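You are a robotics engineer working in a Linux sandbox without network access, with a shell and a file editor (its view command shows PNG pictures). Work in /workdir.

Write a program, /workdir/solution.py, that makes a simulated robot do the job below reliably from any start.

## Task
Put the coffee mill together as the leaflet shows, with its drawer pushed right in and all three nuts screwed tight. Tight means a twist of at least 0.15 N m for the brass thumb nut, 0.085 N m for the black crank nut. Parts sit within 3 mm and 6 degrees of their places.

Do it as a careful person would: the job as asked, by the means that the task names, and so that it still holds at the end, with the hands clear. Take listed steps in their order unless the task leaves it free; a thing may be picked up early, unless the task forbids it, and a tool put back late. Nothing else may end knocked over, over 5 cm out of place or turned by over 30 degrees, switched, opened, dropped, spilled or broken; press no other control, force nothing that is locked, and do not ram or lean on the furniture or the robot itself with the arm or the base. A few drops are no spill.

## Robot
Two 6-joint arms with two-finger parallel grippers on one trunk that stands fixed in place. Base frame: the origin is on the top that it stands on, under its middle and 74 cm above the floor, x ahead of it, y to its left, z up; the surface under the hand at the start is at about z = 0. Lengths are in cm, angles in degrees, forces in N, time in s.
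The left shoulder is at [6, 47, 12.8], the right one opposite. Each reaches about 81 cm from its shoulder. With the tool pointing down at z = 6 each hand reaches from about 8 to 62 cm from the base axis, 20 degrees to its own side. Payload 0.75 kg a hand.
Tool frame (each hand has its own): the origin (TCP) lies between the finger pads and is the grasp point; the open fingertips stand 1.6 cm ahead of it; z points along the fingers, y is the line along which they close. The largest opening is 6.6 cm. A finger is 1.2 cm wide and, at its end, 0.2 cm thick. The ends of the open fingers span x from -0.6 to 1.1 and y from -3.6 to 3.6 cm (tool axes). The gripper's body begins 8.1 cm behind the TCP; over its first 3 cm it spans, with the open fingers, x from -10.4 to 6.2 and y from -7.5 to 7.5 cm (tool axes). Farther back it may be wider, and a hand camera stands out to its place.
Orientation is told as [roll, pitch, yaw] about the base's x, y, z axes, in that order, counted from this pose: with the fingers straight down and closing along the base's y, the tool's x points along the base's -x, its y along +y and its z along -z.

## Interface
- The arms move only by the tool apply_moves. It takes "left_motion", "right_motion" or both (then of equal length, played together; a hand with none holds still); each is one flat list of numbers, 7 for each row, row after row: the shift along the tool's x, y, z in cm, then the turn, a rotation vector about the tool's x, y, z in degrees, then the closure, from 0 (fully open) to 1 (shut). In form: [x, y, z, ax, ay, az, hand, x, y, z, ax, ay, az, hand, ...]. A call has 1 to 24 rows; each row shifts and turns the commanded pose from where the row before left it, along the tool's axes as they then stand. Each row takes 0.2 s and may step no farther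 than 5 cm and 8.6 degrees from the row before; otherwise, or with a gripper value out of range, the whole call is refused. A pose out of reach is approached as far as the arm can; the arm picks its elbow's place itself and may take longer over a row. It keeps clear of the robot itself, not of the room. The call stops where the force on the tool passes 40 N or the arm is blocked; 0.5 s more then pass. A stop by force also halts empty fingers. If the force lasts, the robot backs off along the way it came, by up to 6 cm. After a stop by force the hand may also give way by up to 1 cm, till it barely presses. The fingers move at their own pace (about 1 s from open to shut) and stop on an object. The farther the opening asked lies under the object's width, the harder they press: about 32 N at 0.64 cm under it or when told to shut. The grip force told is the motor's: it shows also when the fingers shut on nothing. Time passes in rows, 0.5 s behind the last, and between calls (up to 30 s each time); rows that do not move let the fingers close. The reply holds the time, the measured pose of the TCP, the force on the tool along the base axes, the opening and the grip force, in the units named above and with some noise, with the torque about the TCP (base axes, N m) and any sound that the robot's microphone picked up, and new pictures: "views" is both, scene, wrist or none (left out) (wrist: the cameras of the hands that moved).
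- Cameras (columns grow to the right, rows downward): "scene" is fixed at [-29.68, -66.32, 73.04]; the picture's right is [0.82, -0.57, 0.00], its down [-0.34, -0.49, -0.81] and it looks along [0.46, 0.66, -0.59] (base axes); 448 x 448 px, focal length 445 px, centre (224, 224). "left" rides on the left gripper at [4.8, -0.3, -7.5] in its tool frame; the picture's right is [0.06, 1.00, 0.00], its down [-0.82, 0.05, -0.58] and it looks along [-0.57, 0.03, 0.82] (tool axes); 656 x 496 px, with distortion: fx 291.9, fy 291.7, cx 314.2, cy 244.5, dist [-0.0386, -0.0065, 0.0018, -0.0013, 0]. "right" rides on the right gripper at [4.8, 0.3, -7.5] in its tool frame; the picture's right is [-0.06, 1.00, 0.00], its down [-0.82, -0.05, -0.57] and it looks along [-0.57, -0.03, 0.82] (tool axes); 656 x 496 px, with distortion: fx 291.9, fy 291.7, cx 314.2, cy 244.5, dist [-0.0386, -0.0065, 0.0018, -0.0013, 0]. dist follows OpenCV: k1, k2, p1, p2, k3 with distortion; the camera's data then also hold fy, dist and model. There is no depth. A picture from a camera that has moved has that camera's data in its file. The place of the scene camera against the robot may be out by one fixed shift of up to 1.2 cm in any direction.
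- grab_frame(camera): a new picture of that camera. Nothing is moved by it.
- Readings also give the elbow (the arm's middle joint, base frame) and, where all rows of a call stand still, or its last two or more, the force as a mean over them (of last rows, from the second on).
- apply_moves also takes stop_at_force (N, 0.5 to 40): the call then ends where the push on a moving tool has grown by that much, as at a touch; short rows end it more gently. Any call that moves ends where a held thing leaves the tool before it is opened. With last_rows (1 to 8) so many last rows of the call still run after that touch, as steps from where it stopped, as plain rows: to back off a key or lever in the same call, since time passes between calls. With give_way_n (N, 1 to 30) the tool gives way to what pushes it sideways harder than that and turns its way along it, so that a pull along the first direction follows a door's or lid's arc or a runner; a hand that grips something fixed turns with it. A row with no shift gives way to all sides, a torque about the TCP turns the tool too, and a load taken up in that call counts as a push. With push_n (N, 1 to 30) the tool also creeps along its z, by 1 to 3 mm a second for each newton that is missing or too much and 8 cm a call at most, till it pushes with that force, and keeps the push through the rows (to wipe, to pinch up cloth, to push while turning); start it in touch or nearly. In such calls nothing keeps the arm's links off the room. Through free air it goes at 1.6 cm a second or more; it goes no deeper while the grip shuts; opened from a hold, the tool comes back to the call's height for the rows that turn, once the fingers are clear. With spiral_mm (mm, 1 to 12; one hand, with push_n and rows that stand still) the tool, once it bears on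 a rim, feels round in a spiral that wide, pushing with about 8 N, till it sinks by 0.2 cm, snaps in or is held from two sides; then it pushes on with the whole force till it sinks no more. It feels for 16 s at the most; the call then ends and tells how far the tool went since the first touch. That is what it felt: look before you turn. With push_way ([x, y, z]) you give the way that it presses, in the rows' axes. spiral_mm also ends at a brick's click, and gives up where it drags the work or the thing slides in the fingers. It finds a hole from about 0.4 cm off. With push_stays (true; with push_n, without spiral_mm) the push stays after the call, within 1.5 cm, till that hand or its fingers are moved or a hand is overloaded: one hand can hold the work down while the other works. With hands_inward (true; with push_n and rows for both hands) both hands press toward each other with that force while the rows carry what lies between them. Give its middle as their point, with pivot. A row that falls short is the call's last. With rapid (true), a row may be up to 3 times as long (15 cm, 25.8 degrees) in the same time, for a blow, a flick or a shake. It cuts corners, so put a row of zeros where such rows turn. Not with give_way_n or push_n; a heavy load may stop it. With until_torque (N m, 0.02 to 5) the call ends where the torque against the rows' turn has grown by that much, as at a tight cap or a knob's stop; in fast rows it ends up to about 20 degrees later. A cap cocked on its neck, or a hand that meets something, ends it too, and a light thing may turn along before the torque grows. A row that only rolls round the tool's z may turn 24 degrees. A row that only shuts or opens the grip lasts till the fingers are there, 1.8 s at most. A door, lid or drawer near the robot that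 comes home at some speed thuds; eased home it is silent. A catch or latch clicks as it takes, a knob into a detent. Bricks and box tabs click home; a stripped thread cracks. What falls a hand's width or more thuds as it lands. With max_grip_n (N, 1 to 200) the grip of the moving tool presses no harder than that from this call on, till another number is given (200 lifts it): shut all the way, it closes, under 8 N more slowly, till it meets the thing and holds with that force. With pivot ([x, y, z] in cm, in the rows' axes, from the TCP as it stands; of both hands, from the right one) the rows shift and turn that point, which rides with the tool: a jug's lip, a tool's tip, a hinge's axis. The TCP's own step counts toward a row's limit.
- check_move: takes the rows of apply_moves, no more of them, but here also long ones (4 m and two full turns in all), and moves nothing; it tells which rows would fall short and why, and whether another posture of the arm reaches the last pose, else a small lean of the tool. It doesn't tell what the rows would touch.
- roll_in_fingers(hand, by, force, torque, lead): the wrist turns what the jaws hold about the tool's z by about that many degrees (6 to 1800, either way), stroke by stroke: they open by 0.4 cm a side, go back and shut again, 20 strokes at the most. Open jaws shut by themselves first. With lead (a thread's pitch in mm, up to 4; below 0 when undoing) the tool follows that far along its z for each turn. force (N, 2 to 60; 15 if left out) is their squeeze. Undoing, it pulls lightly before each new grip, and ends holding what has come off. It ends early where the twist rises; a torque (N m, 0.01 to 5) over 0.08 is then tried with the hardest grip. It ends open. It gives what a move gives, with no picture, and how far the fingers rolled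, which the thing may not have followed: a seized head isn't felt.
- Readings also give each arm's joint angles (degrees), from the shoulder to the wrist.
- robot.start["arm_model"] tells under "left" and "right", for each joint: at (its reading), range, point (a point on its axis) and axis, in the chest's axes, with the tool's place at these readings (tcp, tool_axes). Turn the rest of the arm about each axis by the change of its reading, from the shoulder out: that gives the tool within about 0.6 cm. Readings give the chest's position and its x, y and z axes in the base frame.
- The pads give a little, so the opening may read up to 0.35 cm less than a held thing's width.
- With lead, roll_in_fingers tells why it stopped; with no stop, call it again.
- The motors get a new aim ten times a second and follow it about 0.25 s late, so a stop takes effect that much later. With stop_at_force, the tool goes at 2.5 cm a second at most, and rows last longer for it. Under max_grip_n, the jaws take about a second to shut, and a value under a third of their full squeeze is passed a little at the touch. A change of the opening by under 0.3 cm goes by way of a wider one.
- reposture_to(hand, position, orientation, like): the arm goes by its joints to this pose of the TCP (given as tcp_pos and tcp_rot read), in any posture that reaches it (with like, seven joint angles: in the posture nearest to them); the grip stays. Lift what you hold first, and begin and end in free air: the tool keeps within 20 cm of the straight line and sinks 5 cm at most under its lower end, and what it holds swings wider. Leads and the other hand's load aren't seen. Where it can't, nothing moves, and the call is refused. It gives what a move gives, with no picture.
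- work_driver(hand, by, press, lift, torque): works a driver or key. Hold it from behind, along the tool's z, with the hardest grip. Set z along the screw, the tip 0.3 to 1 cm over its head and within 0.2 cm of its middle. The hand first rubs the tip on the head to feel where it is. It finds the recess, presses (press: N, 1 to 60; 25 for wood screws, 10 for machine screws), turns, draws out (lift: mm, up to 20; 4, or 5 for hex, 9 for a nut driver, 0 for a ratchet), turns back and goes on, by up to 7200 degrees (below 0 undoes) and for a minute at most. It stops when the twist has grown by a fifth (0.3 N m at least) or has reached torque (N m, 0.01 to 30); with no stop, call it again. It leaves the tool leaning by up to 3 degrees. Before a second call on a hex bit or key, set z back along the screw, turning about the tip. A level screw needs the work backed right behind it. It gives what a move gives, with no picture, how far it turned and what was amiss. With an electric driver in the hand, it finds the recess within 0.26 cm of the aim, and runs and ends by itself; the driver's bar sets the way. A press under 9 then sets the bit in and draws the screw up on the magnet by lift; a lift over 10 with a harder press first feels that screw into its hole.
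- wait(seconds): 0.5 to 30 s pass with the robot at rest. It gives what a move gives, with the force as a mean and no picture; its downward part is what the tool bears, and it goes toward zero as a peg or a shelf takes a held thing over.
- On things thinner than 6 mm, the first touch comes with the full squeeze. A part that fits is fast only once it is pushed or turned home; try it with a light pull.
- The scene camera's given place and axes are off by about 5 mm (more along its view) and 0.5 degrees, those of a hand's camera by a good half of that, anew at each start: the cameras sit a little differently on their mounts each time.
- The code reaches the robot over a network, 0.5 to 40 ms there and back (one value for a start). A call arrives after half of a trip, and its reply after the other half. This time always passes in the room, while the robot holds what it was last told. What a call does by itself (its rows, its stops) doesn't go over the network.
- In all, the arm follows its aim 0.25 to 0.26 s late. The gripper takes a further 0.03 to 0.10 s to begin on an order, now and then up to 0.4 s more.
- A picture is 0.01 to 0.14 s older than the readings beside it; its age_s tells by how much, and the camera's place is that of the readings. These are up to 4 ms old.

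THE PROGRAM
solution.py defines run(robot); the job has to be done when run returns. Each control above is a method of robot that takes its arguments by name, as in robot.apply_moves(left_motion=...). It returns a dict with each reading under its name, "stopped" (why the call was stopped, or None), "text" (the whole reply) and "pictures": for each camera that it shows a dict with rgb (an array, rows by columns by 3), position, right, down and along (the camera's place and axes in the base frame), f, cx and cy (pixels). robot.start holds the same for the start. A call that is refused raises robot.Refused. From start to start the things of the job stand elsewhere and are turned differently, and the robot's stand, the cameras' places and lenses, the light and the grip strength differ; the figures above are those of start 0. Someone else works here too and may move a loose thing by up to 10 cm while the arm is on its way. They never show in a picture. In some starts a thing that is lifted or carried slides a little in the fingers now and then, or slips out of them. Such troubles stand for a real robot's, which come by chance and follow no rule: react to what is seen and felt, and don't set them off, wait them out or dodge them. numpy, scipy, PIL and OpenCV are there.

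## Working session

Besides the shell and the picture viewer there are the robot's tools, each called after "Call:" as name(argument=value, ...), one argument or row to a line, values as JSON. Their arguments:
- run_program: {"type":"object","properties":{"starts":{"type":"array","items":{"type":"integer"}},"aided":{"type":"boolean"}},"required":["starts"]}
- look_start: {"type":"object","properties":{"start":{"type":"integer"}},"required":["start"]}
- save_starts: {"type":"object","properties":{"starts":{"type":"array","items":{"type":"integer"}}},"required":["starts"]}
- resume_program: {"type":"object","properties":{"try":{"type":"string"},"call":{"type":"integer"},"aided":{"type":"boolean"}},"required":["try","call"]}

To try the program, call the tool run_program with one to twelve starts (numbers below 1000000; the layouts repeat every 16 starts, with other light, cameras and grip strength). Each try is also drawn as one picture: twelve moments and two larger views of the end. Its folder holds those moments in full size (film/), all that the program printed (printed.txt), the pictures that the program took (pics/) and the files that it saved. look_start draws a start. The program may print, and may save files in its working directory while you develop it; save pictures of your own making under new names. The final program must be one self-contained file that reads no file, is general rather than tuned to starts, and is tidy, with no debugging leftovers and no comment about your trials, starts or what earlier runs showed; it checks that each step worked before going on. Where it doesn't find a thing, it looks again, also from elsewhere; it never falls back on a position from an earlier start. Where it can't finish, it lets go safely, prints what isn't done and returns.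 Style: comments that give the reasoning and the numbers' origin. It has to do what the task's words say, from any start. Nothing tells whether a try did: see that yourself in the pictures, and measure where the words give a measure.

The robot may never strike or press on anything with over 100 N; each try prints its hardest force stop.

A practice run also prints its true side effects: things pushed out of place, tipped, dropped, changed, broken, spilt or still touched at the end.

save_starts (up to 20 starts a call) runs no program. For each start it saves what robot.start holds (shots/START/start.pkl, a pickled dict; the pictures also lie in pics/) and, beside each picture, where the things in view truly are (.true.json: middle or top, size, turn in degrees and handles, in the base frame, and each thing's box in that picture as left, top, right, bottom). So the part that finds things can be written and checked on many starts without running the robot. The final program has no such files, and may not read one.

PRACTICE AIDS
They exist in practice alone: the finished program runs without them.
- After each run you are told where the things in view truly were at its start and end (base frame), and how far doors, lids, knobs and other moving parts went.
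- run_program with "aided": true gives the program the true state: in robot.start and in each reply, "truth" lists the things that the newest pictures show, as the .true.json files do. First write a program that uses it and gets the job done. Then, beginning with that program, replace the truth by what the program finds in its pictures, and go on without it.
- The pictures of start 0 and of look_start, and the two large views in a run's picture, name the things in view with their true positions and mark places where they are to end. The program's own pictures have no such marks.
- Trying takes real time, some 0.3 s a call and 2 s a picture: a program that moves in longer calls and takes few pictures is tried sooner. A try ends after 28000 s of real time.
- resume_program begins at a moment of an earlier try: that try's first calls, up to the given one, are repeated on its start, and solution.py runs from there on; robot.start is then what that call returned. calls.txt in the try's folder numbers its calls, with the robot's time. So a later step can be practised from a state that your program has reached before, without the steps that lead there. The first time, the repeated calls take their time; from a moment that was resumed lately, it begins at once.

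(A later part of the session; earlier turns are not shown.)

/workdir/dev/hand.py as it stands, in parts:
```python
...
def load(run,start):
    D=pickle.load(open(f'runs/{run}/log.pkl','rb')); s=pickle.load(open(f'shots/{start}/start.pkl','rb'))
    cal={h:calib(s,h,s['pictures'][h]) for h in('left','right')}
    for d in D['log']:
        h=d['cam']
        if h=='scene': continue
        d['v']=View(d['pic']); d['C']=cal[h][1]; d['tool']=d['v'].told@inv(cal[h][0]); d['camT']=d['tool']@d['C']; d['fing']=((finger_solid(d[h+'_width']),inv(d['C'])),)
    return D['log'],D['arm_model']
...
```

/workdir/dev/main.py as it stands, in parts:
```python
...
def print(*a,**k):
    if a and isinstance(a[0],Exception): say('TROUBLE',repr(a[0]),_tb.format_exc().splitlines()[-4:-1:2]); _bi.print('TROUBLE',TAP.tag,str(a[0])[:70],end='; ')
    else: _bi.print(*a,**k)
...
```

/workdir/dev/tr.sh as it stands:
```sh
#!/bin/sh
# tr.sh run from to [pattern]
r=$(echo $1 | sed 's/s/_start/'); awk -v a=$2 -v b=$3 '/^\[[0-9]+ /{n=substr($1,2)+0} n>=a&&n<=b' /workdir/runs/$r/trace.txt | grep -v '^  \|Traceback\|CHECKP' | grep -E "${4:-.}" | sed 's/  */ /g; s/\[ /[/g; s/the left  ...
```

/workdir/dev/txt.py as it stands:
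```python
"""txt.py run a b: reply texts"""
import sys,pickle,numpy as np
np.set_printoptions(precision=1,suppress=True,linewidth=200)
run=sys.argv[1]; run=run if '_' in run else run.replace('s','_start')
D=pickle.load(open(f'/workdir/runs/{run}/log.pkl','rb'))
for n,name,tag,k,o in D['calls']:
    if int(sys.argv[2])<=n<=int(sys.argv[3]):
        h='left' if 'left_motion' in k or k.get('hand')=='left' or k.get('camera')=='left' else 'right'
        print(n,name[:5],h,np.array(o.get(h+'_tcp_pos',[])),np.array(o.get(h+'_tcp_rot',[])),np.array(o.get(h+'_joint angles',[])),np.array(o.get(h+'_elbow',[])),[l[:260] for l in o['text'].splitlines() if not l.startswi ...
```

```bash
cd /workdir; W=200 sh dev/tr.sh 035s106 494 1200 'TROUBLE|reach_for|spot|seek|put_down|STOP|DONE|glide -> False|check_load' | awk '!/check_load/ || 1' | cut -c1-175 | head -130
```

```text
[494 469] DONE hopper cpu 53
[503 483] seek thumb nut -> None (1.39 -7.18 0.03 y0.2 t0.0) TRUE [1.9, -7.5] y-65 t0 z0.0
[503 483] reach_for -> None
[512 496] reach_for -> right (0.20 -0.73 2.44 y-75.0 t24.0)
[513 496] spot right thumb nut -> 0.12 (1.28 -7.15 0.22 y0.8 t0.0) 0.70 TRUE [1.9, -7.5] y-65 t0 z0.0
[518 500] spot right thumb nut -> 0.00 (1.28 -7.15 0.28 y1.2 t0.0) 0.81 TRUE [1.9, -7.5] y-65 t0 z0.0
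[531 504] reach_for -> None
[534 511] reach_for -> right (0.20 -0.73 2.44 y-75.0 t24.0)
[535 511] spot right thumb nut -> 0.00 (1.28 -7.14 0.31 y0.9 t0.0) 0.75 TRUE [1.9, -7.5] y-65 t0 z0.0
[540 515] spot right thumb nut -> 0.03 (1.27 -7.12 0.31 y0.9 t0.0) 0.76 TRUE [1.9, -7.5] y-65 t0 z0.0
[553 519] reach_for -> None
[556 527] reach_for -> right (0.20 -0.73 2.44 y-75.0 t24.0)
[557 527] spot right thumb nut -> 0.05 (1.32 -7.15 0.32 y0.7 t0.0) 0.75 TRUE [1.9, -7.5] y-65 t0 z0.0
[561 530] spot right thumb nut -> 0.03 (1.28 -7.14 0.31 y0.9 t0.0) 0.79 TRUE [1.9, -7.5] y-65 t0 z0.0
[571 538] check_load -> fit 0.76/142 [0.04 0. 0.01 0.04 -0.52 0.39] w1.95 grasp [-0.25 0. 2.44] TRUE [1.9, -8.6] y-64 t1 z0.1
[577 546] check_load -> fit 0.79/141 [-0.03 -0.01 0.04 0.05 -0.47 0.17] w1.95 grasp [-0.3 -0.01 2.48] TRUE [22.7, -36.3] y85 t0 z2.7
[586 556] put_down right -> None
[590 559] reach_for -> right (0.10 -0.06 2.73 y-30.0 t12.0)
[591 559] spot right thumb nut -> 0.16 (21.89 -36.12 0.03 y149.3 t0.0) 0.84 TRUE [22.8, -36.2] y86 t0 z0.0
[595 562] spot right thumb nut -> 0.04 (21.93 -36.14 0.00 y149.1 t0.0) 0.85 TRUE [22.8, -36.2] y86 t0 z0.0
[602 568] check_load -> fit 0.74/155 [0. -0. -0.01 -0.21 -0.43 0.65] w1.94 grasp [0.55 0.01 2.64] TRUE [22.7, -36.2] y86 t0 z2.6
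[607 575] check_load -> fit 0.79/158 [0.01 -0. -0. -0.01 0.04 0.23] w1.94 grasp [0.57 0.01 2.64] TRUE [13.3, 5.6] y86 t3 z11.5
[616 583] check_load -> fit 0.76/152 [-0. 0. 0. -0.06 -0.14 0.27] w1.94 grasp [0.56 0.01 2.64] TRUE [13.0, 5.6] y87 t2 z11.6
[623 598] STOP SANK; the commanded pose is now the measured one
[624 598] check_load -> fit 0.76/155 [0.04 -0.01 -0.03 -0.33 0.43 0.86] w1.94 grasp [0.6 0.02 2.6 ] TRUE [13.2, 5.5] y86 t0 z11.1
[669 699] STOP the torque grew by the amount asked; the commanded pose is now the measured one
[679 708] DONE first thumb nut cpu 75
[685 721] reach_for -> right (0.00 0.00 2.68 y105.0 t0.0)
[686 721] spot right thumb nut -> 0.07 (0.20 -16.08 0.22 y2.7 t0.0) 0.79 TRUE [0.9, -16.3] y-61 t0 z0.0
[690 724] spot right thumb nut -> 0.04 (0.19 -16.05 0.21 y2.8 t0.0) 0.75 TRUE [0.9, -16.3] y-61 t0 z0.0
[698 731] check_load -> fit 0.76/156 [-0.03 -0. -0.02 0.04 -0.6 0. ] w1.93 grasp [-0.06 -0. 2.61] TRUE [0.8, -16.3] y-61 t0 z2.6
[703 734] STOP the held thing left the tool; the commanded pose is now the measured one
[703 734] TROUBLE Trouble('the held thing left the tool; the commanded pose is now the measured one') [' ~~~~~~~~~~^^^^^^^^^^^^^^^^^^^', ' raise Trouble(stopped)']
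[704 735] TROUBLE Trouble('the thumb nut has left the fingers') [' ~~~~~~~~~~~~~~~^^^^^', ' raise Trouble(f"the {thing.name} has left the fingers")']
[714 748] seek thumb nut -> None (3.22 -13.59 -0.02 y1.6 t0.0) TRUE [3.7, -13.8] y-25 t180 z0.0
[717 752] reach_for -> right (0.00 0.00 2.68 y75.0 t0.0)
[718 752] spot right thumb nut -> inf None 0.26 TRUE [3.7, -13.8] y-25 t180 z0.0
[724 757] seek thumb nut -> None (3.22 -13.64 -0.02 y-3.2 t0.0) TRUE [3.7, -13.8] y-25 t180 z0.0
[727 761] reach_for -> right (0.00 0.00 2.68 y75.0 t0.0)
[728 761] spot right thumb nut -> 0.24 (3.00 -13.75 -0.09 y-6.8 t0.0) 0.30 TRUE [3.7, -13.8] y-25 t180 z0.0
[732 764] spot right thumb nut -> inf None 0.21 TRUE [3.7, -13.8] y-25 t180 z0.0
[739 771] seek thumb nut -> None (3.24 -13.65 -0.01 y2.8 t0.0) TRUE [3.7, -13.8] y-25 t180 z0.0
[742 774] reach_for -> right (0.00 0.00 2.68 y135.0 t0.0)
[743 774] spot right thumb nut -> 0.16 (3.12 -13.53 0.02 y1.3 t0.0) 0.21 TRUE [3.7, -13.8] y-25 t180 z0.0
[747 777] spot right thumb nut -> inf None 0.26 TRUE [3.7, -13.8] y-25 t180 z0.0
[754 786] seek thumb nut -> None (3.17 -13.62 -0.01 y0.2 t0.0) TRUE [3.7, -13.8] y-25 t180 z0.0
[757 790] reach_for -> right (0.00 0.00 2.68 y45.0 t0.0)
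[758 790] spot right thumb nut -> 0.18 (3.05 -13.50 -0.04 y-1.1 t0.0) 0.30 TRUE [3.7, -13.8] y-25 t180 z0.0
[762 793] spot right thumb nut -> inf None 0.31 TRUE [3.7, -13.8] y-25 t180 z0.0
[769 800] seek thumb nut -> None (3.19 -13.60 -0.01 y-0.5 t0.0) TRUE [3.7, -13.8] y-25 t180 z0.0
[772 804] reach_for -> right (-0.03 0.11 2.73 y105.0 t12.0)
[773 804] spot right thumb nut -> inf None 0.13 TRUE [3.7, -13.8] y-25 t180 z0.0
[779 810] seek thumb nut -> None (3.21 -13.63 -0.01 y1.4 t0.0) TRUE [3.7, -13.8] y-25 t180 z0.0
[782 813] reach_for -> right (-0.03 0.11 2.73 y105.0 t12.0)
[783 813] spot right thumb nut -> inf None 0.24 TRUE [3.7, -13.8] y-25 t180 z0.0
[783 813] TROUBLE Trouble('the thumb nut could not be picked up') [' ~~~~~~~~~^^^^^^^^^^^^^^^^^^^^^', ' raise Trouble(f"the {thing.name} could not be picked up")']
[793 827] seek thumb nut -> None (3.19 -13.62 -0.01 y-0.3 t0.0) TRUE [3.7, -13.8] y-25 t180 z0.0
[796 830] reach_for -> right (0.00 0.00 2.68 y75.0 t0.0)
[797 830] spot right thumb nut -> 0.26 (2.95 -13.69 -0.14 y1.0 t0.0) 0.20 TRUE [3.7, -13.8] y-25 t180 z0.0
[801 834] spot right thumb nut -> inf None 0.22 TRUE [3.7, -13.8] y-25 t180 z0.0
[808 841] seek thumb nut -> None (3.27 -13.62 -0.01 y-1.9 t0.0) TRUE [3.7, -13.8] y-25 t180 z0.0
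[811 844] reach_for -> right (0.00 0.00 2.68 y150.0 t0.0)
[812 844] spot right thumb nut -> 0.15 (3.14 -13.53 0.05 y1.5 t0.0) 0.32 TRUE [3.7, -13.8] y-25 t180 z0.0
[816 847] spot right thumb nut -> inf None 0.38 TRUE [3.7, -13.8] y-25 t180 z0.0
[823 856] seek thumb nut -> None (3.20 -13.58 -0.02 y-0.4 t0.0) TRUE [3.7, -13.8] y-25 t180 z0.0
[826 861] reach_for -> right (0.00 0.00 2.68 y45.0 t0.0)
[827 861] spot right thumb nut -> 0.18 (3.06 -13.46 -0.06 y-2.2 t0.0) 0.00 TRUE [3.7, -13.8] y-25 t180 z0.0
[831 864] spot right thumb nut -> inf None 0.23 TRUE [3.7, -13.8] y-25 t180 z0.0
[838 871] seek thumb nut -> None (3.19 -13.62 -0.00 y-1.5 t0.0) TRUE [3.7, -13.8] y-25 t180 z0.0
[841 874] reach_for -> right (-0.03 0.11 2.73 y105.0 t12.0)
[842 874] spot right thumb nut -> inf None 0.17 TRUE [3.7, -13.8] y-25 t180 z0.0
[848 880] seek thumb nut -> None (3.19 -13.63 -0.01 y1.5 t0.0) TRUE [3.7, -13.8] y-25 t180 z0.0
[851 883] reach_for -> right (-0.03 0.11 2.73 y105.0 t12.0)
[852 883] spot right thumb nut -> inf None 0.25 TRUE [3.7, -13.8] y-25 t180 z0.0
[858 890] seek thumb nut -> None (3.20 -13.63 -0.00 y1.3 t0.0) TRUE [3.7, -13.8] y-25 t180 z0.0
[861 893] reach_for -> right (-0.03 0.11 2.73 y105.0 t12.0)
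[862 893] spot right thumb nut -> inf None 0.17 TRUE [3.7, -13.8] y-25 t180 z0.0
[862 893] TROUBLE Trouble('the thumb nut could not be picked up') [' ~~~~~~~~~^^^^^^^^^^^^^^^^^^^^^', ' raise Trouble(f"the {thing.name} could not be picked up")']
[872 906] seek thumb nut -> None (3.16 -13.64 -0.01 y-1.2 t0.0) TRUE [3.7, -13.8] y-25 t180 z0.0
[875 910] reach_for -> right (0.00 0.00 2.68 y75.0 t0.0)
[876 910] spot right thumb nut -> 0.17 (3.01 -13.73 -0.04 y-1.2 t0.0) 0.21 TRUE [3.7, -13.8] y-25 t180 z0.0
[881 914] spot right thumb nut -> inf None 0.41 TRUE [3.7, -13.8] y-25 t180 z0.0
[888 921] seek thumb nut -> None (3.19 -13.58 -0.02 y-1.6 t0.0) TRUE [3.7, -13.8] y-25 t180 z0.0
[891 924] reach_for -> right (0.00 0.00 2.68 y150.0 t0.0)
[892 924] spot right thumb nut -> inf None 0.28 TRUE [3.7, -13.8] y-25 t180 z0.0
[898 931] seek thumb nut -> None (3.21 -13.61 -0.01 y-2.8 t0.0) TRUE [3.7, -13.8] y-25 t180 z0.0
[901 934] reach_for -> right (0.00 0.00 2.68 y150.0 t0.0)
[902 934] spot right thumb nut -> 0.11 (3.13 -13.54 0.05 y-1.3 t0.0) 0.33 TRUE [3.7, -13.8] y-25 t180 z0.0
[906 937] spot right thumb nut -> inf None 0.39 TRUE [3.7, -13.8] y-25 t180 z0.0
[913 946] seek thumb nut -> None (3.23 -13.59 -0.00 y-1.0 t0.0) TRUE [3.7, -13.8] y-25 t180 z0.0
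[916 950] reach_for -> right (0.00 0.00 2.68 y45.0 t0.0)
[917 950] spot right thumb nut -> 0.20 (3.05 -13.50 -0.04 y2.1 t0.0) 0.34 TRUE [3.7, -13.8] y-25 t180 z0.0
[921 953] spot right thumb nut -> inf None 0.29 TRUE [3.7, -13.8] y-25 t180 z0.0
[928 960] seek thumb nut -> None (3.15 -13.62 -0.01 y-2.1 t0.0) TRUE [3.7, -13.8] y-25 t180 z0.0
[931 963] reach_for -> right (-0.03 0.11 2.73 y105.0 t12.0)
[932 963] spot right thumb nut -> inf None 0.19 TRUE [3.7, -13.8] y-25 t180 z0.0
[938 970] seek thumb nut -> None (3.19 -13.65 0.01 y-0.4 t0.0) TRUE [3.7, -13.8] y-25 t180 z0.0
[941 972] reach_for -> right (-0.03 0.11 2.73 y105.0 t12.0)
[942 972] spot right thumb nut -> inf None 0.28 TRUE [3.7, -13.8] y-25 t180 z0.0
[942 972] TROUBLE Trouble('the thumb nut could not be picked up') [' ~~~~~~~~~^^^^^^^^^^^^^^^^^^^^^', ' raise Trouble(f"the {thing.name} could not be picked up")']
[952 986] seek thumb nut -> None (3.19 -13.63 -0.02 y-2.1 t0.0) TRUE [3.7, -13.8] y-25 t180 z0.0
[955 989] reach_for -> right (0.00 0.00 2.68 y75.0 t0.0)
[956 989] spot right thumb nut -> inf None 0.19 TRUE [3.7, -13.8] y-25 t180 z0.0
[962 995] seek thumb nut -> None (3.19 -13.65 -0.01 y-1.9 t0.0) TRUE [3.7, -13.8] y-25 t180 z0.0
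[965 998] reach_for -> right (0.00 0.00 2.68 y75.0 t0.0)
[966 998] spot right thumb nut -> inf None 0.33 TRUE [3.7, -13.8] y-25 t180 z0.0
[972 1004] seek thumb nut -> None (3.15 -13.62 -0.00 y0.1 t0.0) TRUE [3.7, -13.8] y-25 t180 z0.0
[975 1007] reach_for -> right (0.00 0.00 2.68 y75.0 t0.0)
[976 1007] spot right thumb nut -> 0.23 (3.07 -13.84 -0.01 y0.5 t0.0) 0.22 TRUE [3.7, -13.8] y-25 t180 z0.0
[980 1010] spot right thumb nut -> inf None 0.26 TRUE [3.7, -13.8] y-25 t180 z0.0
[987 1017] seek thumb nut -> None (3.19 -13.63 0.00 y-0.8 t0.0) TRUE [3.7, -13.8] y-25 t180 z0.0
[990 1020] reach_for -> right (0.00 0.00 2.68 y135.0 t0.0)
[991 1020] spot right thumb nut -> 0.10 (3.14 -13.54 0.06 y0.7 t0.0) 0.46 TRUE [3.7, -13.8] y-25 t180 z0.0
[995 1022] spot right thumb nut -> inf None 0.32 TRUE [3.7, -13.8] y-25 t180 z0.0
[1002 1031] seek thumb nut -> None (3.16 -13.64 -0.00 y-2.2 t0.0) TRUE [3.7, -13.8] y-25 t180 z0.0
[1005 1035] reach_for -> right (0.00 0.00 2.68 y45.0 t0.0)
[1006 1035] spot right thumb nut -> 0.21 (3.05 -13.47 -0.03 y1.5 t0.0) 0.38 TRUE [3.7, -13.8] y-25 t180 z0.0
[1010 1038] spot right thumb nut -> 0.43 (2.76 -13.78 0.07 y2.4 t0.0) 0.48 TRUE [3.7, -13.8] y-25 t180 z0.0
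[1018 1045] check_load -> fit 0.48/144 [0.03 0.07 0.02 0.1 0.04 -0.13] w1.83 grasp [-0.03 0.07 2.57] TRUE [3.8, -13.9] y-24 t180 z2.6
[1023 1049] STOP the held thing left the tool; the commanded pose is now the measured one
[1023 1049] TROUBLE Trouble('the held thing left the tool; the commanded pose is now the measured one') [' ~~~~~~~~~~^^^^^^^^^^^^^^^^^^^', ' raise Trouble(stopped)']
[1024 1050] TROUBLE Trouble('the thumb nut has left the fingers') [' ~~~~~~~~~~~~~~~^^^^^', ' raise Trouble(f"the {thing.name} has left the fingers")']
[1112 1136] TROUBLE Trouble('the thumb nut is nowhere to be seen') [" r=f(s,*a,**k); say(name,_show(a) if args else '','->',_show(r),*(extra(s,r,*a,**k) if extra else ())); re
```

```bash
cd /workdir; python dev/txt.py 035s106 133 142 | cut -c1-420
```

```text
133 check right [] [] [] [] ['every row is in reach']
134 apply right [ 2.1 -7.3  5.5] [  4.   22.7 -56.1] [ 91.4   5.4   0.  122.1  16.3  32.  135.9] [  6.1 -38.4  42.1] []
135 grab_ right [] [] [] [] ['taken']
136 apply right [ 1.7 -7.2  5.7] [  3.5  23.7 -55.5] [ 91.4   5.2   0.  122.2  18.6  32.  133.5] [  6.1 -38.2  42.1] []
137 apply right [ 1.6 -7.   5.6] [  3.4  24.3 -55.9] [ 91.3   5.4   0.  122.3  19.6  31.3 133. ] [  6.1 -38.2  42.1] []
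138 apply right [ 1.9 -8.3  5.2] [  2.8  23.5 -56.1] [ 90.9   4.2   0.  124.5  19.9  31.2 132.3] [  5.9 -38.6  42.2] []
139 apply right [ 2.  -8.5  8.4] [  3.1  23.7 -56.4] [ 90.8   0.    0.  122.7  16.8  36.6 136.1] [  5.8 -41.1  43.2] []
140 check right [] [] [] [] ['every row is in reach']
141 check right [] [] [] [] ['every row is in reach']
142 check right [] [] [] [] ['every row is in reach']
```

```bash
cd /workdir; du -sh runs; df -h . | tail -1; for f in $(grep -l "left the fingers" runs/*/trace.txt); do echo "== $f"; grep -E "left the tool|has left the fingers|seek " $f | grep -v '^ ' | grep -v "TROUBLE Trouble('stopped" | sed 's/  */ /g' | cut -c1-130 | head -7; done; ls runs | sed 's/_start.*//' | sort | uniq -c | tail -14 | tr '\n' ' '
```

```text
4.7G	runs
/dev/vda        252G  6.5G   75G   8% /
== runs/026_start20/trace.txt
[605 339] STOP stopped in row 10 (left hand): the held thing left the tool; the commanded pose is now the measured one
[606 340] TROUBLE Trouble('the hopper has left the fingers') [' ~~~~~~~~~~~~~~~^^^^^', ' raise Trouble(f"the {thing.name} has left
[616 350] seek hopper -> None (33.68 23.79 -0.02 y88.6 t0.0) TRUE [34.0, 23.6] y-92 t0 z0.0
== runs/032_start68/trace.txt
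[169 174] STOP stopped in row 4 (left hand): the held thing left the tool; the commanded pose is now the measured one
[170 174] TROUBLE Trouble('the drawer has left the fingers') [' ~~~~~~~~~~~~~~~^^^^^', ' raise Trouble(f"the {thing.name} has left
[181 189] seek drawer -> None (1.51 16.39 -0.18 y8.2 t0.0) TRUE [5.8, 16.8] y-83 t0 z0.0
== runs/032_start71/trace.txt
[361 371] STOP stopped in row 8 (left hand): the held thing left the tool; the commanded pose is now the measured one
[362 372] TROUBLE Trouble('the hopper has left the fingers') [' ~~~~~~~~~~~~~~~^^^^^', ' raise Trouble(f"the {thing.name} has left
[372 384] seek hopper -> None (34.96 6.64 0.04 y96.4 t0.0) TRUE [34.9, 6.2] y-84 t0 z0.0
== runs/033_start69/trace.txt
[622 755] TROUBLE Trouble('the collar has left the fingers') [' ~~~~~~~~~~~~~~~^^^^^', ' raise Trouble(f"the {thing.name} has left
[623 756] STOP stopped in row 1 (right hand): the held thing left the tool; the commanded pose is now the measured one
[632 765] seek collar -> None (21.47 -30.33 -0.05 y36.7 t0.0) TRUE [21.4, -30.5] y-114 t0 z0.0
== runs/033_start76/trace.txt
[313 310] TROUBLE Trouble('the hopper has left the fingers') [' ~~~~~~~~~~~~~~~^^^^^', ' raise Trouble(f"the {thing.name} has left
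[323 322] seek hopper -> None (35.20 16.49 0.03 y58.2 t0.0) TRUE [35.1, 17.0] y-122 t0 z0.0
== runs/035_start106/trace.txt
[128 136] seek ring burr -> None (8.46 28.73 0.01 y0.1 t0.0) TRUE [8.6, 28.4] y-94 t0 z0.0
[426 404] STOP stopped in row 10 (left hand): the held thing left the tool; the commanded pose is now the measured one
[427 404] TROUBLE Trouble('the hopper has left the fingers') [' ~~~~~~~~~~~~~~~^^^^^', ' raise Trouble(f"the {thing.name} has left
[437 416] seek hopper -> None (24.17 22.70 -0.07 y80.5 t0.0) TRUE [24.6, 22.5] y-99 t0 z0.0
[503 483] seek thumb nut -> None (1.39 -7.18 0.03 y0.2 t0.0) TRUE [1.9, -7.5] y-65 t0 z0.0
[703 734] STOP stopped in row 8 (right hand): the held thing left the tool; the commanded pose is now the measured one
[704 735] TROUBLE Trouble('the thumb nut has left the fingers') [' ~~~~~~~~~~~~~~~^^^^^', ' raise Trouble(f"the {thing.name} has l
== runs/035_start109/trace.txt
[757 877] TROUBLE Trouble('the crank has left the fingers') [' ~~~~~~~~~~~~~~~^^^^^', ' raise Trouble(f"the {thing.name} has left 
[758 878] STOP stopped in row 1 (right hand): the held thing left the tool; the commanded pose is now the measured one
[768 890] seek crank -> None (11.00 -12.77 -0.02 y-86.1 t0.0) TRUE [10.4, -14.2] y-87 t0 z0.0
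      1 023       6 024      10 025       8 026       1 027       1 028       1 029       8 030      12 031       8 032      10 033      10 034      12 035 
```

```bash
cd /workdir; cat dev/main.py; cat dev/ed.py; sed -n 1,80p dev/t38.py; ls dev
```

```text
_run=run
def print(*a,**k):
    if a and isinstance(a[0],Exception): say('TROUBLE',repr(a[0]),_tb.format_exc().splitlines()[-4:-1:2]); _bi.print('TROUBLE',TAP.tag,str(a[0])[:70],end='; ')
    else: _bi.print(*a,**k)
def run(robot):
    global Assembly
    cfg=_js.load(open('/workdir/tmp/dev.json')); Class=Assembly; c,label=begin(robot,Assembly); TAP.fits=[]; TAP.cell=c; t0=_tm.process_time()
    cfg.update(cfg.get(_os.getcwd().split('start')[-1],{})); TAP.cap=cfg.get('cap',1e9)
    steps=c.steps(); names=[n for n,_ in steps]
    steps=[(n,f) for n,f in steps[names.index(label)+1 if label else 0:names.index(cfg.get('until',names[-1]))+1] if not any(n.startswith(s) for s in cfg.get('skip',()))]
    def tagged(name,f):
        def g():
            TAP.tag=name; f(); say('DONE',name,'cpu %.0f'%(_tm.process_time()-t0)); checkpoint(c,name)
        return g
    c.steps=lambda:[(n,tagged(n,f)) for n,f in steps]
    Assembly=lambda robot:c
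    try: _run(robot); _bi.print('t %.0f'%TAP.t)
    except Exception as e:
        say(_tb.format_exc()); _bi.print('FAILED',TAP.tag,repr(e)[:150])
    finally: Assembly=Class; finish()
def sub(f,a,b,n=1):
    f='/workdir/src/'+f; s=open(f).read(); assert s.count(a)>=1,(f,a); assert n!=1 or s.count(a)==1,(f,a,s.count(a)); open(f,'w').write(s.replace(a,b))
def block(f,start,end,new):
    f='/workdir/src/'+f; s=open(f).read(); assert s.count(start)==1,(f,start,s.count(start)); i=s.index(start); j=s.index(end,i+1) if end else len(s); open(f,'w').write(s[:i]+new+s[j:])
"""whole job on the kinematic stand-in, with vision stubbed: t38.py layouts..."""
from t26 import *
S.say=lambda *a:None; S._true=lambda n:(); S._txt=lambda r:''
Assembly.sight=lambda s,a,but=():(None,s.case.pose)
class X: pass
def insp(s,v,case,part,*a):
    f=X(); f.pose=s.mounted[part]; f.score=.9; f.x=np.zeros(6); return f
Assembly.inspect=insp; Handling.spot=lambda s,a,t:0; Handling.check_load=lambda s,a,v:None; Arm.look=lambda a:None
g=Arm.grip; WIDTH=0
def grip(a,w,force=200):
    r=g(a,w,force)
    if w==0: a.width=1.85 if force==5 else WIDTH; a.closure=1-a.width/6.6
    return r
Arm.grip=grip
def press(a,f,d=0,**k): a.slide(raised(a.tool,-d))
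Arm.press=press
ro=Arm.roll
def roll(a,angle,adv=0,**k):
    for _ in range(40): ro(a,angle/40,adv/40)
    a.torque=np.array([0,0,.3 if k or angle==2.5 else a.torque[2]]); a.reply={}
Arm.roll=roll
Arm.slack=lambda a:np.zeros(6)
tk=Handling.take
def take(s,t,*a,**k):
    global WIDTH; WIDTH=t.grip.width; arm=tk(s,t,*a,**k); lean=180-tilt_of(arm.tool)
    if lean>3: print('%s:%s%.0f'%(t.name,arm.name[0],lean),end=' ')
    return arm
Handling.take=take
pd=Handling.put_down
def put(s,a):
    t=a.held; pd(s,a); print('PUT',t.name,t.pose[:2,3].round(),'%.0f'%yaw_of(t.pose),end=' ')
Handling.put_down=put
mv=Assembly.move_case
def move(s,g):
    global WIDTH; WIDTH=4.65; print('case',gap(g,s.case.pose)[[0,1,5]].round(),end=' '); return mv(s,g)
Assembly.move_case=move
for a in sys.argv[1:]:
  n=int(a)
  for y in (2,-3):
    if (n,y) in ((1,-3),(12,-3)) and 0: continue
    Cell_rest=Cell.rest; Cell.rest=lambda s,a:None; c=cell(n,y); Cell.rest=Cell_rest; F=c.robot
    if abs(c.case.pose[1,3]-y)>1: continue
    for arm in c.arms:
        q=arm.joints_for(arm.rest_pose()); T=arm.chain(q)[0]; h=arm.name
        F.o.update({h+'_tcp_pos':T[:3,3],h+'_tcp_rot':fake.Rotation.from_matrix(T[:3,:3]@FINGERS_DOWN).as_euler('xyz',degrees=True),h+'_joint angles':np.insert(q,2,0)}); arm.read(F.o); F.arms[h].read(F.o)
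    missing=[t for t in c.loose if t.pose is None]
    Handling.seek=lambda s,t:(_ for _ in ()).throw(Trouble('missing'))
    print('\n',n,y,end=': '); t0=time.time()
    for name,f in c.steps()[1:]:
        t=time.time()
        try: f()
        except Trouble as e: print('!!',name,e,end=' ')
        if time.time()-t>6: print('(%s %.0fs)'%(name,time.time()-t),end=' ')
    print('cpu %.0f'%(time.time()-t0),end='',flush=True)
calls.py
chk.py
ck.py
dbg.py
dims.py
e1.py
e2.py
e3.py
e4.py
e5.py
e6.py
e7.py
e8.py
e9.py
e_probe.py
e_probe2.py
ed.py
fake.py
final.sh
geo.py
hand.py
harness.py
ins.py
kin.py
lg.py
lib0.py
main.py
mc.py
mk.sh
mksv.py
mont.py
par.sh
pp.py
prof.py
sheet.py
show.py
slips.py
smoke.py
t1.py
t10.py
t11.py
t12.py
t13.py
t14.py
t15.py
t16.py
t17.py
t18.py
t19.py
t2.py
t20.py
t21.py
t22.py
t23.py
t24.py
t25.py
t26.py
t27.py
t28.py
t29.py
t3.py
t30.py
t31.py
t32.py
t33.py
t34.py
t35.py
t36.py
t37.py
t38.py
t39.py
t4.py
t40.py
t41.py
t42.py
t43.py
t44.py
t45.py
t46.py
t47.py
t48.py
t49.py
t5.py
t50.py
t51.py
t52.py
t53.py
t54.py
t6.py
t7.py
t8.py
t9.py
tr.sh
tw.py
txt.py
x1.py
```

```bash
cd /workdir; cat dev/t26.py; cat dev/fake.py; cat dev/lg.py; cat dev/slips.py; cat dev/show.py
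```

```text
"""offline feasibility of drawer, fork and grasps over all layouts"""
from lg import *
import time,traceback
def cell(n,y=None):
    r=fake.Fake(S,n); c=Assembly(r); T=layout(n); c.surveyed=True; nuts=list(c.thumb_nuts)
    key={'spindle block':c.block,'spindle':c.spindle,'drawer':c.drawer,'ring burr':c.burr,'iron hopper':c.hopper,'bush':c.bush,'cover':c.cover,'collar':c.collar,'steel crank':c.crank,'crank nut':c.crank_nut,'leaflet':c.leaflet,'case':c.case}
    for k,p in T:
        t=key.get(k) or (nuts.pop(0) if nuts else None)
        if t: t.pose=p
    if c.block.pose is None and c.spindle.pose is not None: c.block.pose=raised(c.spindle.pose,-.7)
    if c.case.pose is None:
        if y is None: return None
        c.case.pose=flat(18.5,y)
    for a in c.arms: c.rest(a)
    return c
if __name__=='__main__':
  for n in map(int,sys.argv[1:]):
    c=cell(n)
    for c in [c] if c else [cell(n,2),cell(n,-3)]:
        t0=time.time()
        try: g=c.room_for_drawer(c.left)
        except Exception as e: print(n,'FAIL',c.case.pose[1,3],traceback.format_exc()[-100:],[t.name for t in c.loose if t.pose is None]); continue
        here=c.case.pose; c.case.pose=g; G=next(c.grasps(c.drawer,[g@c.drawer_at(OFFERED)],[DRAWER_LEAN]),(c.case,np.eye(4)))
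        print(n,'case',here[:2,3],'move',gap(g,here)[[0,1,5]],'drawer',c.drawer.pose[:2,3],'%.0f'%yaw_of(c.drawer.pose),G[0].name,'lean %.0f'%(180-tilt_of(G[1])),'%.1fs'%(time.time()-t0))
from scipy.spatial.transform import Rotation
import pickle,numpy as np,importlib.util,sys,time
def load(path='/workdir/solution.py'):
    sp=importlib.util.spec_from_file_location('sol',path); m=importlib.util.module_from_spec(sp); sys.modules['sol']=m; sp.loader.exec_module(m); return m
class Fake:
    """kinematic stand-in, to catch plain errors before a real try"""
    class Refused(Exception): pass
    def __init__(s,S,n):
        s.S=S; s.start=pickle.load(open(f'/workdir/shots/{n}/start.pkl','rb')); s.o=dict(s.start); s.arms={h:S.Arm(s,h) for h in('left','right')}; s.n=0; s.t=0
    def apply_moves(s,**k):
        S=s.S; s.n+=1
        for h,a in s.arms.items():
            if h+'_motion' not in k: continue
            R=np.reshape(k[h+'_motion'],(-1,7)); T=a.reading; q=a.joints; s.t+=.5+.2*len(R)
            for r in R:
                assert 0<=r[6]<=1 and np.linalg.norm(r[:3])<=5 and np.linalg.norm(r[3:6])<=8.6,r
                T=T@S.twist(r); q=a.unchain(T,q)
            s.o.update({h+'_tcp_pos':T[:3,3],h+'_tcp_rot':Rotation.from_matrix(T[:3,:3]@S.FINGERS_DOWN).as_euler('xyz',degrees=True),h+'_joint angles':np.insert(q,2,0),h+'_width':6.6*(1-r[6])}); a.read(s.o)
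        return dict(s.o)
    def check_move(s,**k): return {'text':'every row is in reach'}
    def grab_frame(s,camera):
        a=s.arms[camera]; C=a.reading@a.told_mount
        if getattr(s,'pics',None):
            p=min((d['pic'] for d in s.pics if d['name']==camera),key=lambda p:np.linalg.norm(p['position']-C[:3,3])+20*np.linalg.norm(p['right']-C[:3,0])); return {'pictures':{camera:p}}
        return {'pictures':{camera:dict(s.start['pictures'][camera],position=C[:3,3],right=C[:3,0],down=C[:3,1],along=C[:3,2])}}
if __name__=='__main__':
    import os; os.chdir('/workdir/tmp'); S=load(); r=Fake(S,int(sys.argv[1])); r.pics=len(sys.argv)>2 and pickle.load(open(f'/workdir/runs/{sys.argv[2]}/log.pkl','rb'))['log']; t=time.time(); S.run(r); print('calls',r.n,'sim',r.t,'cpu',time.time()-t)
import sys,os; sys.path.insert(0,'/workdir/dev')
from dbg import *
import fake
os.system('cd /workdir; cat src/[a-z]_*.py > tmp/sol_%d.py'%os.getpid()); S=fake.load('/workdir/tmp/sol_%d.py'%os.getpid()); os.remove('/workdir/tmp/sol_%d.py'%os.getpid())
globals().update({k:v for k,v in vars(S).items() if k[0]!='_'})
class R: pass
class Log:
    def __init__(s,run):
        D=s.D=pickle.load(open(f'/workdir/runs/{run}/log.pkl','rb')); r=R(); r.start=D['start']; s.arms={n:Arm(r,n) for n in('left','right')}; s.calls=D.get('calls'); s.log=D['log']
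    def view(s,d):
        if isinstance(d,int): d=[e for e in s.log if e['n']==d][0]
        p=dict(d['pic']); a=s.arms[d['name']]
        if p['rgb'].ndim<3: p['rgb']=cv2.imdecode(p['rgb'],1)
        a.joints,a.width,a.errors=d['joints'],d['width'],d['errors']; a.mount=d.get('mount',a.mount); a.robot=R(); a.robot.grab_frame=lambda camera:{'pictures':{camera:p}}
        v=a.look(); v.tag,v.n,v.truth,v.d=d['tag'],d.get('n'),d['truth'],d; return v
    def views(s,tag=None): return [s.view(d) for d in s.log if tag is None or d['tag']==tag]
SH={'spindle block':BLOCK,'spindle':SPINDLE,'drawer':DRAWER,'ring burr':BURR,'iron hopper':HOPPER,'bush':BUSH,'cover':COVER,'collar':COLLAR,'steel crank':CRANK,'thumb nut':THUMB_NUT,'crank nut':CRANK_NUT,'leaflet':LEAFLET,'case':CASE}
def true_pose(t):
    k=[k for k in SH if k in t['name']][0]; x,y,z=t['centre']; yaw=t['yaw']
    if k=='drawer': return k,flat(x,y,yaw+90)@flat(-4,0)
    if k=='steel crank': return k,flat(x,y,yaw)@flat(-1.1,0)
    if k=='leaflet': return k,flat(x,y,yaw+90)@flat(-9.65,0)
    return k,flat(x,y,yaw+90*(k=='case'),.7*(k=='spindle'))
def crop(v,shape,pose,size=400,pad=16,gamma=.65,tag=None):
    u=v.pixels(apply(inv(v.pose)@pose,shape.corners)); lo,hi=np.clip(u.min(0)-pad,0,[655,495]).astype(int),np.clip(u.max(0)+pad,0,[656,496]).astype(int)
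    if (hi-lo).min()<5: return np.zeros((9,9,3),np.uint8)
    return pic(v.rgb[lo[1]:hi[1],lo[0]:hi[0]],size/(hi-lo).max(),gamma,tag)
def target(v):
    key={'hopper':'iron hopper','crank':'steel crank'}.get(v.tag,v.tag)
    P=[p for p in map(true_pose,v.truth) if p[0]==key]
    return min(P,key=lambda p:norm((p[1]-v.pose)[:3,3])) if P else (None,None)

import glob
def layout(n):
    T={}
    for f in glob.glob(f'/workdir/shots/{n}/**/*.true.json',recursive=True):
        d=json.load(open(f)); d=d if isinstance(d,list) else next(v for v in d.values() if isinstance(v,list))
        for t in d: T[t['name']+(str(t['centre']) if 'thumb' in t['name'] else '')]=t
    return [true_pose(t) for t in T.values()]
class Sv(Log):
    def __init__(s,n):
        D=s.D=pickle.load(open(f'/workdir/tmp/sv/{n}.pkl','rb')); r=R(); r.start=D['start']; s.cell=Assembly(r); s.arms={a.name:a for a in s.cell.arms}; s.log=D['log']; s.cell.case.pose=D['case']
        s.V=s.views(); s.T=[true_pose(t) for t in D['truth']]
    def truths(s,thing):
        key={'hopper':'iron hopper','crank':'steel crank'}.get(thing.name,thing.name)
        return [p for k,p in s.T if k==key]
def svs(): return sorted(int(f.split('/')[-1][:-4]) for f in glob.glob('/workdir/tmp/sv/*.pkl'))
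"""slips.py runs: grasp changes between looks, and lost loads"""
import sys,pickle,re,numpy as np
np.set_printoptions(precision=2,suppress=True,linewidth=200)
for run in sys.argv[1:]:
    run=run.replace('s','_start'); D=pickle.load(open(f'/workdir/runs/{run}/log.pkl','rb')); out=[]; F=[]
    for l in open(f'/workdir/runs/{run}/trace.txt'):
        m=re.match(r'\[(\d+) (\d+)\] check_load\s+-> fit ([\d.]+)/\d+ \[([^\]]*)\]',l)
        if m:
            x=np.array(m[4].split(),float); tag=[c[2] for c in D['calls'] if c[0]==int(m[1])][0]
            if np.abs(x[:3]).max()>.2 or np.abs(x[3:5]).max()>2.5 or float(m[3])<.55: out.append('%s %s %s %s'%(m[1],tag[:7],m[3],x[[0,2,4]]))
    for n,name,tag,k,o in D['calls']:
        for h in('left','right'):
            if o.get(h+'_finger_force',0)>15: F.append(o[h+'_finger_force'])
            if 'left the tool' in (o.get('stopped') or '') and h+'_motion' in k: out.append('LOST %d %s z%.0f rows %d %s'%(n,tag[:7],o[h+'_tcp_pos'][2],len(k[h+'_motion'])//7,[l for l in o['text'].splitlines() if 'sound' in l or 'hear' in l]))
    print(run,'grip %.0f'%np.median(F),' | '.join(out))
"""show.py run n [n...] [-z] [-a]: logged views with the last fit of each shape"""
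import sys; sys.path.insert(0,'/workdir/dev')
from dbg import *
def show(run,ns,zoom=False,sc=1,dot=True,D=None):
    D=D or pickle.load(open(f'/workdir/runs/{run}/log.pkl','rb')); out=[]
    for n in ns:
        d=D['log'][n] if n<0 else [e for e in D['log'] if e['n']==n][0]; n=d['n']; rgb=cv2.imdecode(d['pic']['rgb'],1)
        best={}
        for f in D['fits']:
            for o in f:
                if o[0]==n and (o[1] not in best or o[2]>=best[o[1]][2]-.02): best[o[1]]=o
        lo,hi=np.array([0,0]),np.array([656,496]); s=sc
        if zoom:
            pts=np.concatenate([o[3].astype(float) for k,o in best.items() if zoom is True or k in zoom] or [np.array([[200,100],[450,300.]])])
            lo,hi=np.maximum(pts.min(0)-25,0),np.minimum(pts.max(0)+25,[656,496]); s=min(5,600*sc/(hi-lo).max())
        im=pic(rgb,s,.7)
        if dot:
          for o in best.values():
            dots(im,o[3][o[4]].astype(float),(0,255,255),s); dots(im,o[3][~o[4]].astype(float),(255,0,255),s)
        im=im[int(lo[1]*s):int(hi[1]*s),int(lo[0]*s):int(hi[0]*s)].copy()
        cv2.putText(im,'%s %d '%(run[-7:],n)+' '.join('%s %.2f'%(k[:5],o[2]) for k,o in best.items()),(3,14),0,.45,(255,255,255),1); out.append(im)
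    return out
if __name__=='__main__':
    ims=[]; zoom=False; sc=1; dot=True; cols=2
    for a in sys.argv[1:]:
        if a=='-z': zoom=True
        elif a.startswith('-z'): zoom=a[2:].split(',')
        elif a.startswith('-s'): sc=float(a[2:])
        elif a.startswith('-c'): cols=int(a[2:])
        elif a=='-n': dot=False
        else:
            run,ns=a.split(':'); run=run if '_' in run else run.replace('s','_start'); ims+=show(run,[int(x) for x in ns.split(',')],zoom,sc,dot)
    montage(ims,min(cols,len(ims)))
```

```bash
cd /workdir; cat > dev/t55.py <<'E'
import pickle,sys,numpy as np,glob
np.set_printoptions(precision=1,suppress=True,linewidth=200)
for r in sys.argv[1:]:
    L=pickle.load(open('/workdir/runs/%s/log.pkl'%r.replace('s','_start'),'rb'))['calls']
    for k,(n,name,tag,kw,o) in enumerate(L):
        if o.get('stopped') and 'left the tool' in o['stopped']:
            h='left' if 'left hand' in o['stopped'] else 'right'
            j=k-1
            while not(L[j][3].get('max_grip_n') and L[j][4][h+'_width']>0.5 and L[j][3].get(h+'_motion',[0])[-1]==1): j-=1
            print(r,tag,'dt %.1f'%(o['t']-L[j][4]['t']),np.array(L[j][4][h+'_tcp_pos']),np.array(o[h+'_tcp_pos']),[ '%.1f'%(x[4]['t']-L[j][4]['t']) for x in L[j+1:k] if 't' in x[4]],o.get('sound'),[l for l in o['text'].splitlines() if 'sound' in l or 'thud' in l])
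E
python dev/t55.py 026s20 032s68 032s71 033s69 033s76 035s106 035s109; grep -n "left the tool" runs/034_start96/calls.txt | head; sed -n 1,3p runs/034_start96/calls.txt
```

```text
026s20 hopper dt 4.4 [32.6 23.8  4.5] [33.  21.7 16.9] ['1.4'] None []
032s68 drawer dt 2.3 [ 4.  15.6  3.9] [ 4.  15.6  6.6] [] None []
032s71 hopper dt 3.9 [35.   5.8  4.6] [33.3  9.3 15.9] ['1.4'] None []
033s69 collar dt 2.3 [ 21.7 -30.4   1.6] [ 21.8 -30.3   4.2] ['1.3'] None []
035s106 hopper dt 4.1 [25.  21.5  4.7] [25.6 18.8 17.6] ['1.3'] None []
035s106 second thumb nut dt 3.8 [  0.2 -15.    2.9] [  3.1 -11.6  13.1] ['1.3'] None []
035s106 second thumb nut dt 3.9 [  2.9 -13.    5.3] [24.2 -5.3 20.8] [] None []
035s109 crank dt 2.2 [ 11.  -13.6   2. ] [ 11.2 -13.5   4.6] ['1.3'] None []
1 0.1 s check_move
2 1.7 s apply_moves
3 1.8 s check_move
```

```bash
cd /workdir; cat dev/ck.py; cat dev/dbg.py | head -40; python dev/txt.py 035s106 512 572 | grep -v check | cut -c1-220
```

```text
from lg import *
names='case leaflet hopper drawer block spindle cover crank burr collar cnut bush tnut tnut'.split()
for a in sys.argv[1:]:
    run,n=a.split(':'); run=run.replace('s','_start')
    n=n or min(int(f.split('_')[-1][:-4]) for f in glob.glob(f'/workdir/runs/{run}/ck_*.pkl'))
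    ck=pickle.load(open(f'/workdir/runs/{run}/ck_{n}.pkl','rb')); st=ck['state']
    T=layout(int(run.split('start')[1])%16)
    key=dict(hopper='iron hopper',block='spindle block',crank='steel crank',burr='ring burr',cnut='crank nut',tnut='thumb nut')
    def f(k,p):
        if p is None: return k+':NONE'
        d=min([norm((q-p)[:2,3]) for kk,q in T if kk==key.get(k,k)],default=-1)
        return '%s(%.1f %.1f y%.0f)d%.1f'%(k,*p[:2,3],yaw_of(p),d) if d>1.2 or d<0 else ''
    print(run,ck['label'],*filter(None,[f(k,s['pose']) for k,s in zip(names,st[3:])]))
import pickle,cv2,numpy as np,json
np.set_printoptions(precision=2,suppress=True,linewidth=200)
def montage(ims,cols,out='/workdir/tmp/m.png'):
    H=max(i.shape[0] for i in ims);W=max(i.shape[1] for i in ims)
    ims=[cv2.copyMakeBorder(i,0,H-i.shape[0],0,W-i.shape[1],0) for i in ims]
    while len(ims)%cols: ims.append(np.zeros_like(ims[0]))
    cv2.imwrite(out,np.vstack([np.hstack(ims[i:i+cols]) for i in range(0,len(ims),cols)]))
def pic(rgb,sc=1,gamma=.8,tag=None):
    im=cv2.resize((255*(rgb[:,:,::-1]/255.)**gamma).astype(np.uint8),None,fx=sc,fy=sc,interpolation=cv2.INTER_CUBIC if sc>1 else cv2.INTER_AREA)
    if tag: cv2.putText(im,str(tag),(3,14),0,0.5,(0,255,255),1)
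    return im
def dots(im,uv,col,sc):
    for p in uv:
        if np.all(np.abs(p)<3000): cv2.circle(im,tuple(np.round(((p+0.5)*sc-0.5)*4).astype(int)),2 if sc<2 else 4,col,-1,cv2.LINE_AA,2)
def overlay(fits,size=None,sc=1,tag=None,view=None,pad=14):
    """size: crop round the outlines and scale to that many pixels"""
    os=[(o,f.x) for f in fits for o in f.outlines]; view=view or os[0][0].view; os=[(o,x) for o,x in os if o.view is view]
    now=[o.at+o.across*o.shift(x)[:,None] for o,x in os]; u=np.concatenate(now)
    if size and len(u): lo,hi=np.maximum(u.min(0)-pad,0),np.minimum(u.max(0)+pad,[656,496]); sc=min(5,size/(hi-lo).max())
    im=pic(view.rgb,sc)
    for (o,x),p in zip(os,now):
        h=o.hits(x); dots(im,p[h],(0,255,255),sc); dots(im,p[~h],(255,0,255),sc)
    if size and len(u): im=im[int(lo[1]*sc):int(hi[1]*sc),int(lo[0]*sc):int(hi[0]*sc)].copy()
    if tag: cv2.putText(im,str(tag),(3,14),0,0.45,(255,255,255),1)
    return im
512 apply right [ 1.4 -7.1  6.2] [  2.8  25.6 -72.9] [ 95.6   3.3   0.  124.1   4.7  27.1 165.4] [  5.5 -39.5  42.3] []
513 grab_ right [] [] [] [] ['taken']
514 apply right [ 1.2 -7.2  6.7] [  2.7  25.6 -73.1] [ 95.8   2.7   0.  123.8   4.6  27.9 165.9] [  5.6 -39.9  42.4] []
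515 apply right [ 1.1 -7.1  5.4] [  2.5  25.7 -73.3] [ 95.9   4.3   0.  124.7   5.2  25.4 165.5] [  5.2 -38.6  42.3] []
516 apply right [ 1.1 -7.   4.2] [  2.8  25.8 -72.9] [ 96.    6.    0.  125.4   5.3  22.7 165.2] [  5.3 -38.1  42.2] []
517 apply right [ 1.1 -7.1  4. ] [  2.7  25.9 -73.1] [ 96.    6.2   0.  125.8   5.5  22.1 165. ] [  5.3 -37.6  42.2] []
518 grab_ right [] [] [] [] ['taken']
519 apply right [ 1.  -7.1  3.6] [  2.6  25.9 -73.2] [ 96.1   6.7   0.  126.    5.8  21.5 164.9] [  5.2 -37.4  42. ] []
520 apply right [ 1.  -7.1  3.6] [  2.6  25.9 -73.2] [ 96.1   6.7   0.  126.    5.8  21.5 164.9] [  5.2 -37.4  42. ] []
521 apply right [ 1.1 -8.4  3.1] [  2.3  24.8 -73.2] [ 96.2   5.7   0.  128.1   5.9  21.4 164.8] [  5.1 -38.2  42.1] []
522 apply right [ 1.2 -8.7  7.1] [  2.5  25.2 -73.7] [ 96.1  -0.2   0.  126.3   3.8  28.6 167.4] [  5.6 -41.1  42.8] []
534 apply right [ 1.  -7.1  6.5] [  2.8  25.3 -71.7] [ 95.9   3.2   0.  123.5   5.5  28.  163.9] [  5.  -39.6  42.6] []
535 grab_ right [] [] [] [] ['taken']
536 apply right [ 1.3 -7.   6.5] [  2.7  25.9 -72.5] [ 95.5   3.    0.  123.7   5.6  27.5 164.2] [  5.4 -39.4  42.3] []
537 apply right [ 1.1 -7.1  5.2] [  2.7  25.4 -72.1] [ 95.7   4.8   0.  124.5   6.   25.3 163.5] [  5.  -38.6  42.4] []
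538 apply right [ 1.1 -7.   4.4] [  2.7  25.5 -71.9] [ 95.7   6.    0.  124.9   6.6  23.7 162.7] [  4.9 -37.9  41.8] []
539 apply right [ 1.1 -7.1  4.2] [  2.7  25.3 -72. ] [ 95.7   6.    0.  125.2   6.6  23.5 162.7] [  4.9 -37.9  41.8] []
540 grab_ right [] [] [] [] ['taken']
541 apply right [ 0.9 -7.2  3.9] [  2.4  25.9 -71.5] [ 95.7   6.2   0.  125.9   8.4  22.3 160.7] [  5.  -38.   41.9] []
542 apply right [ 1.  -7.1  3.9] [  2.8  25.9 -72. ] [ 95.8   6.3   0.  125.9   7.   22.  162.5] [  5.  -38.   41.9] []
543 apply right [ 1.1 -8.5  3.5] [  2.5  24.9 -72. ] [ 95.9   5.    0.  128.2   6.9  21.9 162.6] [  5.2 -38.3  42.4] []
544 apply right [ 1.2 -8.6  7.4] [  2.7  25.5 -72. ] [ 95.8  -0.5   0.  126.1   5.3  29.  164.4] [  5.3 -41.4  42.9] []
556 apply right [ 1.2 -6.9  6.5] [  2.9  25.5 -72.4] [ 95.8   3.3   0.  123.4   4.8  27.7 165. ] [  5.3 -39.   42.4] []
557 grab_ right [] [] [] [] ['taken']
558 apply right [ 1.1 -7.1  6.5] [  3.   25.7 -71.8] [ 95.8   2.9   0.  123.9   5.4  27.4 164. ] [  5.3 -39.8  42.5] []
559 apply right [ 1.1 -7.2  5.1] [  2.8  25.6 -72.1] [ 95.8   4.5   0.  125.1   5.7  24.8 163.9] [  5.1 -39.1  42. ] []
560 apply right [ 1.1 -7.   4.2] [  2.8  25.4 -72. ] [ 95.8   6.2   0.  125.2   6.2  23.3 163.2] [  5.2 -37.7  41.9] []
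561 grab_ right [] [] [] [] ['taken']
562 apply right [ 1.1 -7.   4. ] [  2.   25.9 -72.2] [ 95.3   6.4   0.  125.5   9.   22.5 160.4] [  5.1 -37.8  42. ] []
563 apply right [ 1.3 -7.1  3.7] [  2.7  25.5 -72.2] [ 95.4   6.7   0.  125.7   7.   22.3 162.2] [  5.  -37.6  42. ] []
564 apply right [ 1.1 -7.2  3.5] [  2.6  25.5 -71.9] [ 95.6   6.9   0.  125.8   7.6  22.  161.7] [  5.2 -37.4  42.3] []
565 apply right [ 1.  -7.1  3.2] [  2.6  25.4 -71.9] [ 95.7   7.4   0.  125.8   7.6  21.6 161.6] [  4.9 -37.4  41.7] []
566 apply right [ 1.  -7.1  3.1] [  2.6  25.5 -71.7] [ 95.7   7.5   0.  125.9   7.9  21.3 161.2] [  5.  -37.2  41.8] []
567 apply right [ 0.9 -7.1  3. ] [  2.4  26.  -71.6] [ 95.7   7.6   0.  126.5   9.3  20.2 159.8] [  5.  -37.2  41.8] []
568 apply right [ 0.9 -7.1  2.9] [  2.5  26.1 -71.7] [ 95.7   7.6   0.  126.6   8.9  19.9 160.3] [  5.  -37.2  41.8] []
569 apply right [ 1.  -7.2  2.9] [  2.5  25.8 -71.7] [ 95.7   7.6   0.  126.4   8.9  20.4 160.3] [  5.  -37.2  41.8] []
570 apply right [ 1.1 -8.2  3. ] [  2.3  25.3 -71.7] [ 95.7   6.1   0.  128.3   8.8  20.6 160.2] [  5.1 -37.8  42. ] []
571 grab_ right [] [] [] [] ['taken']
```

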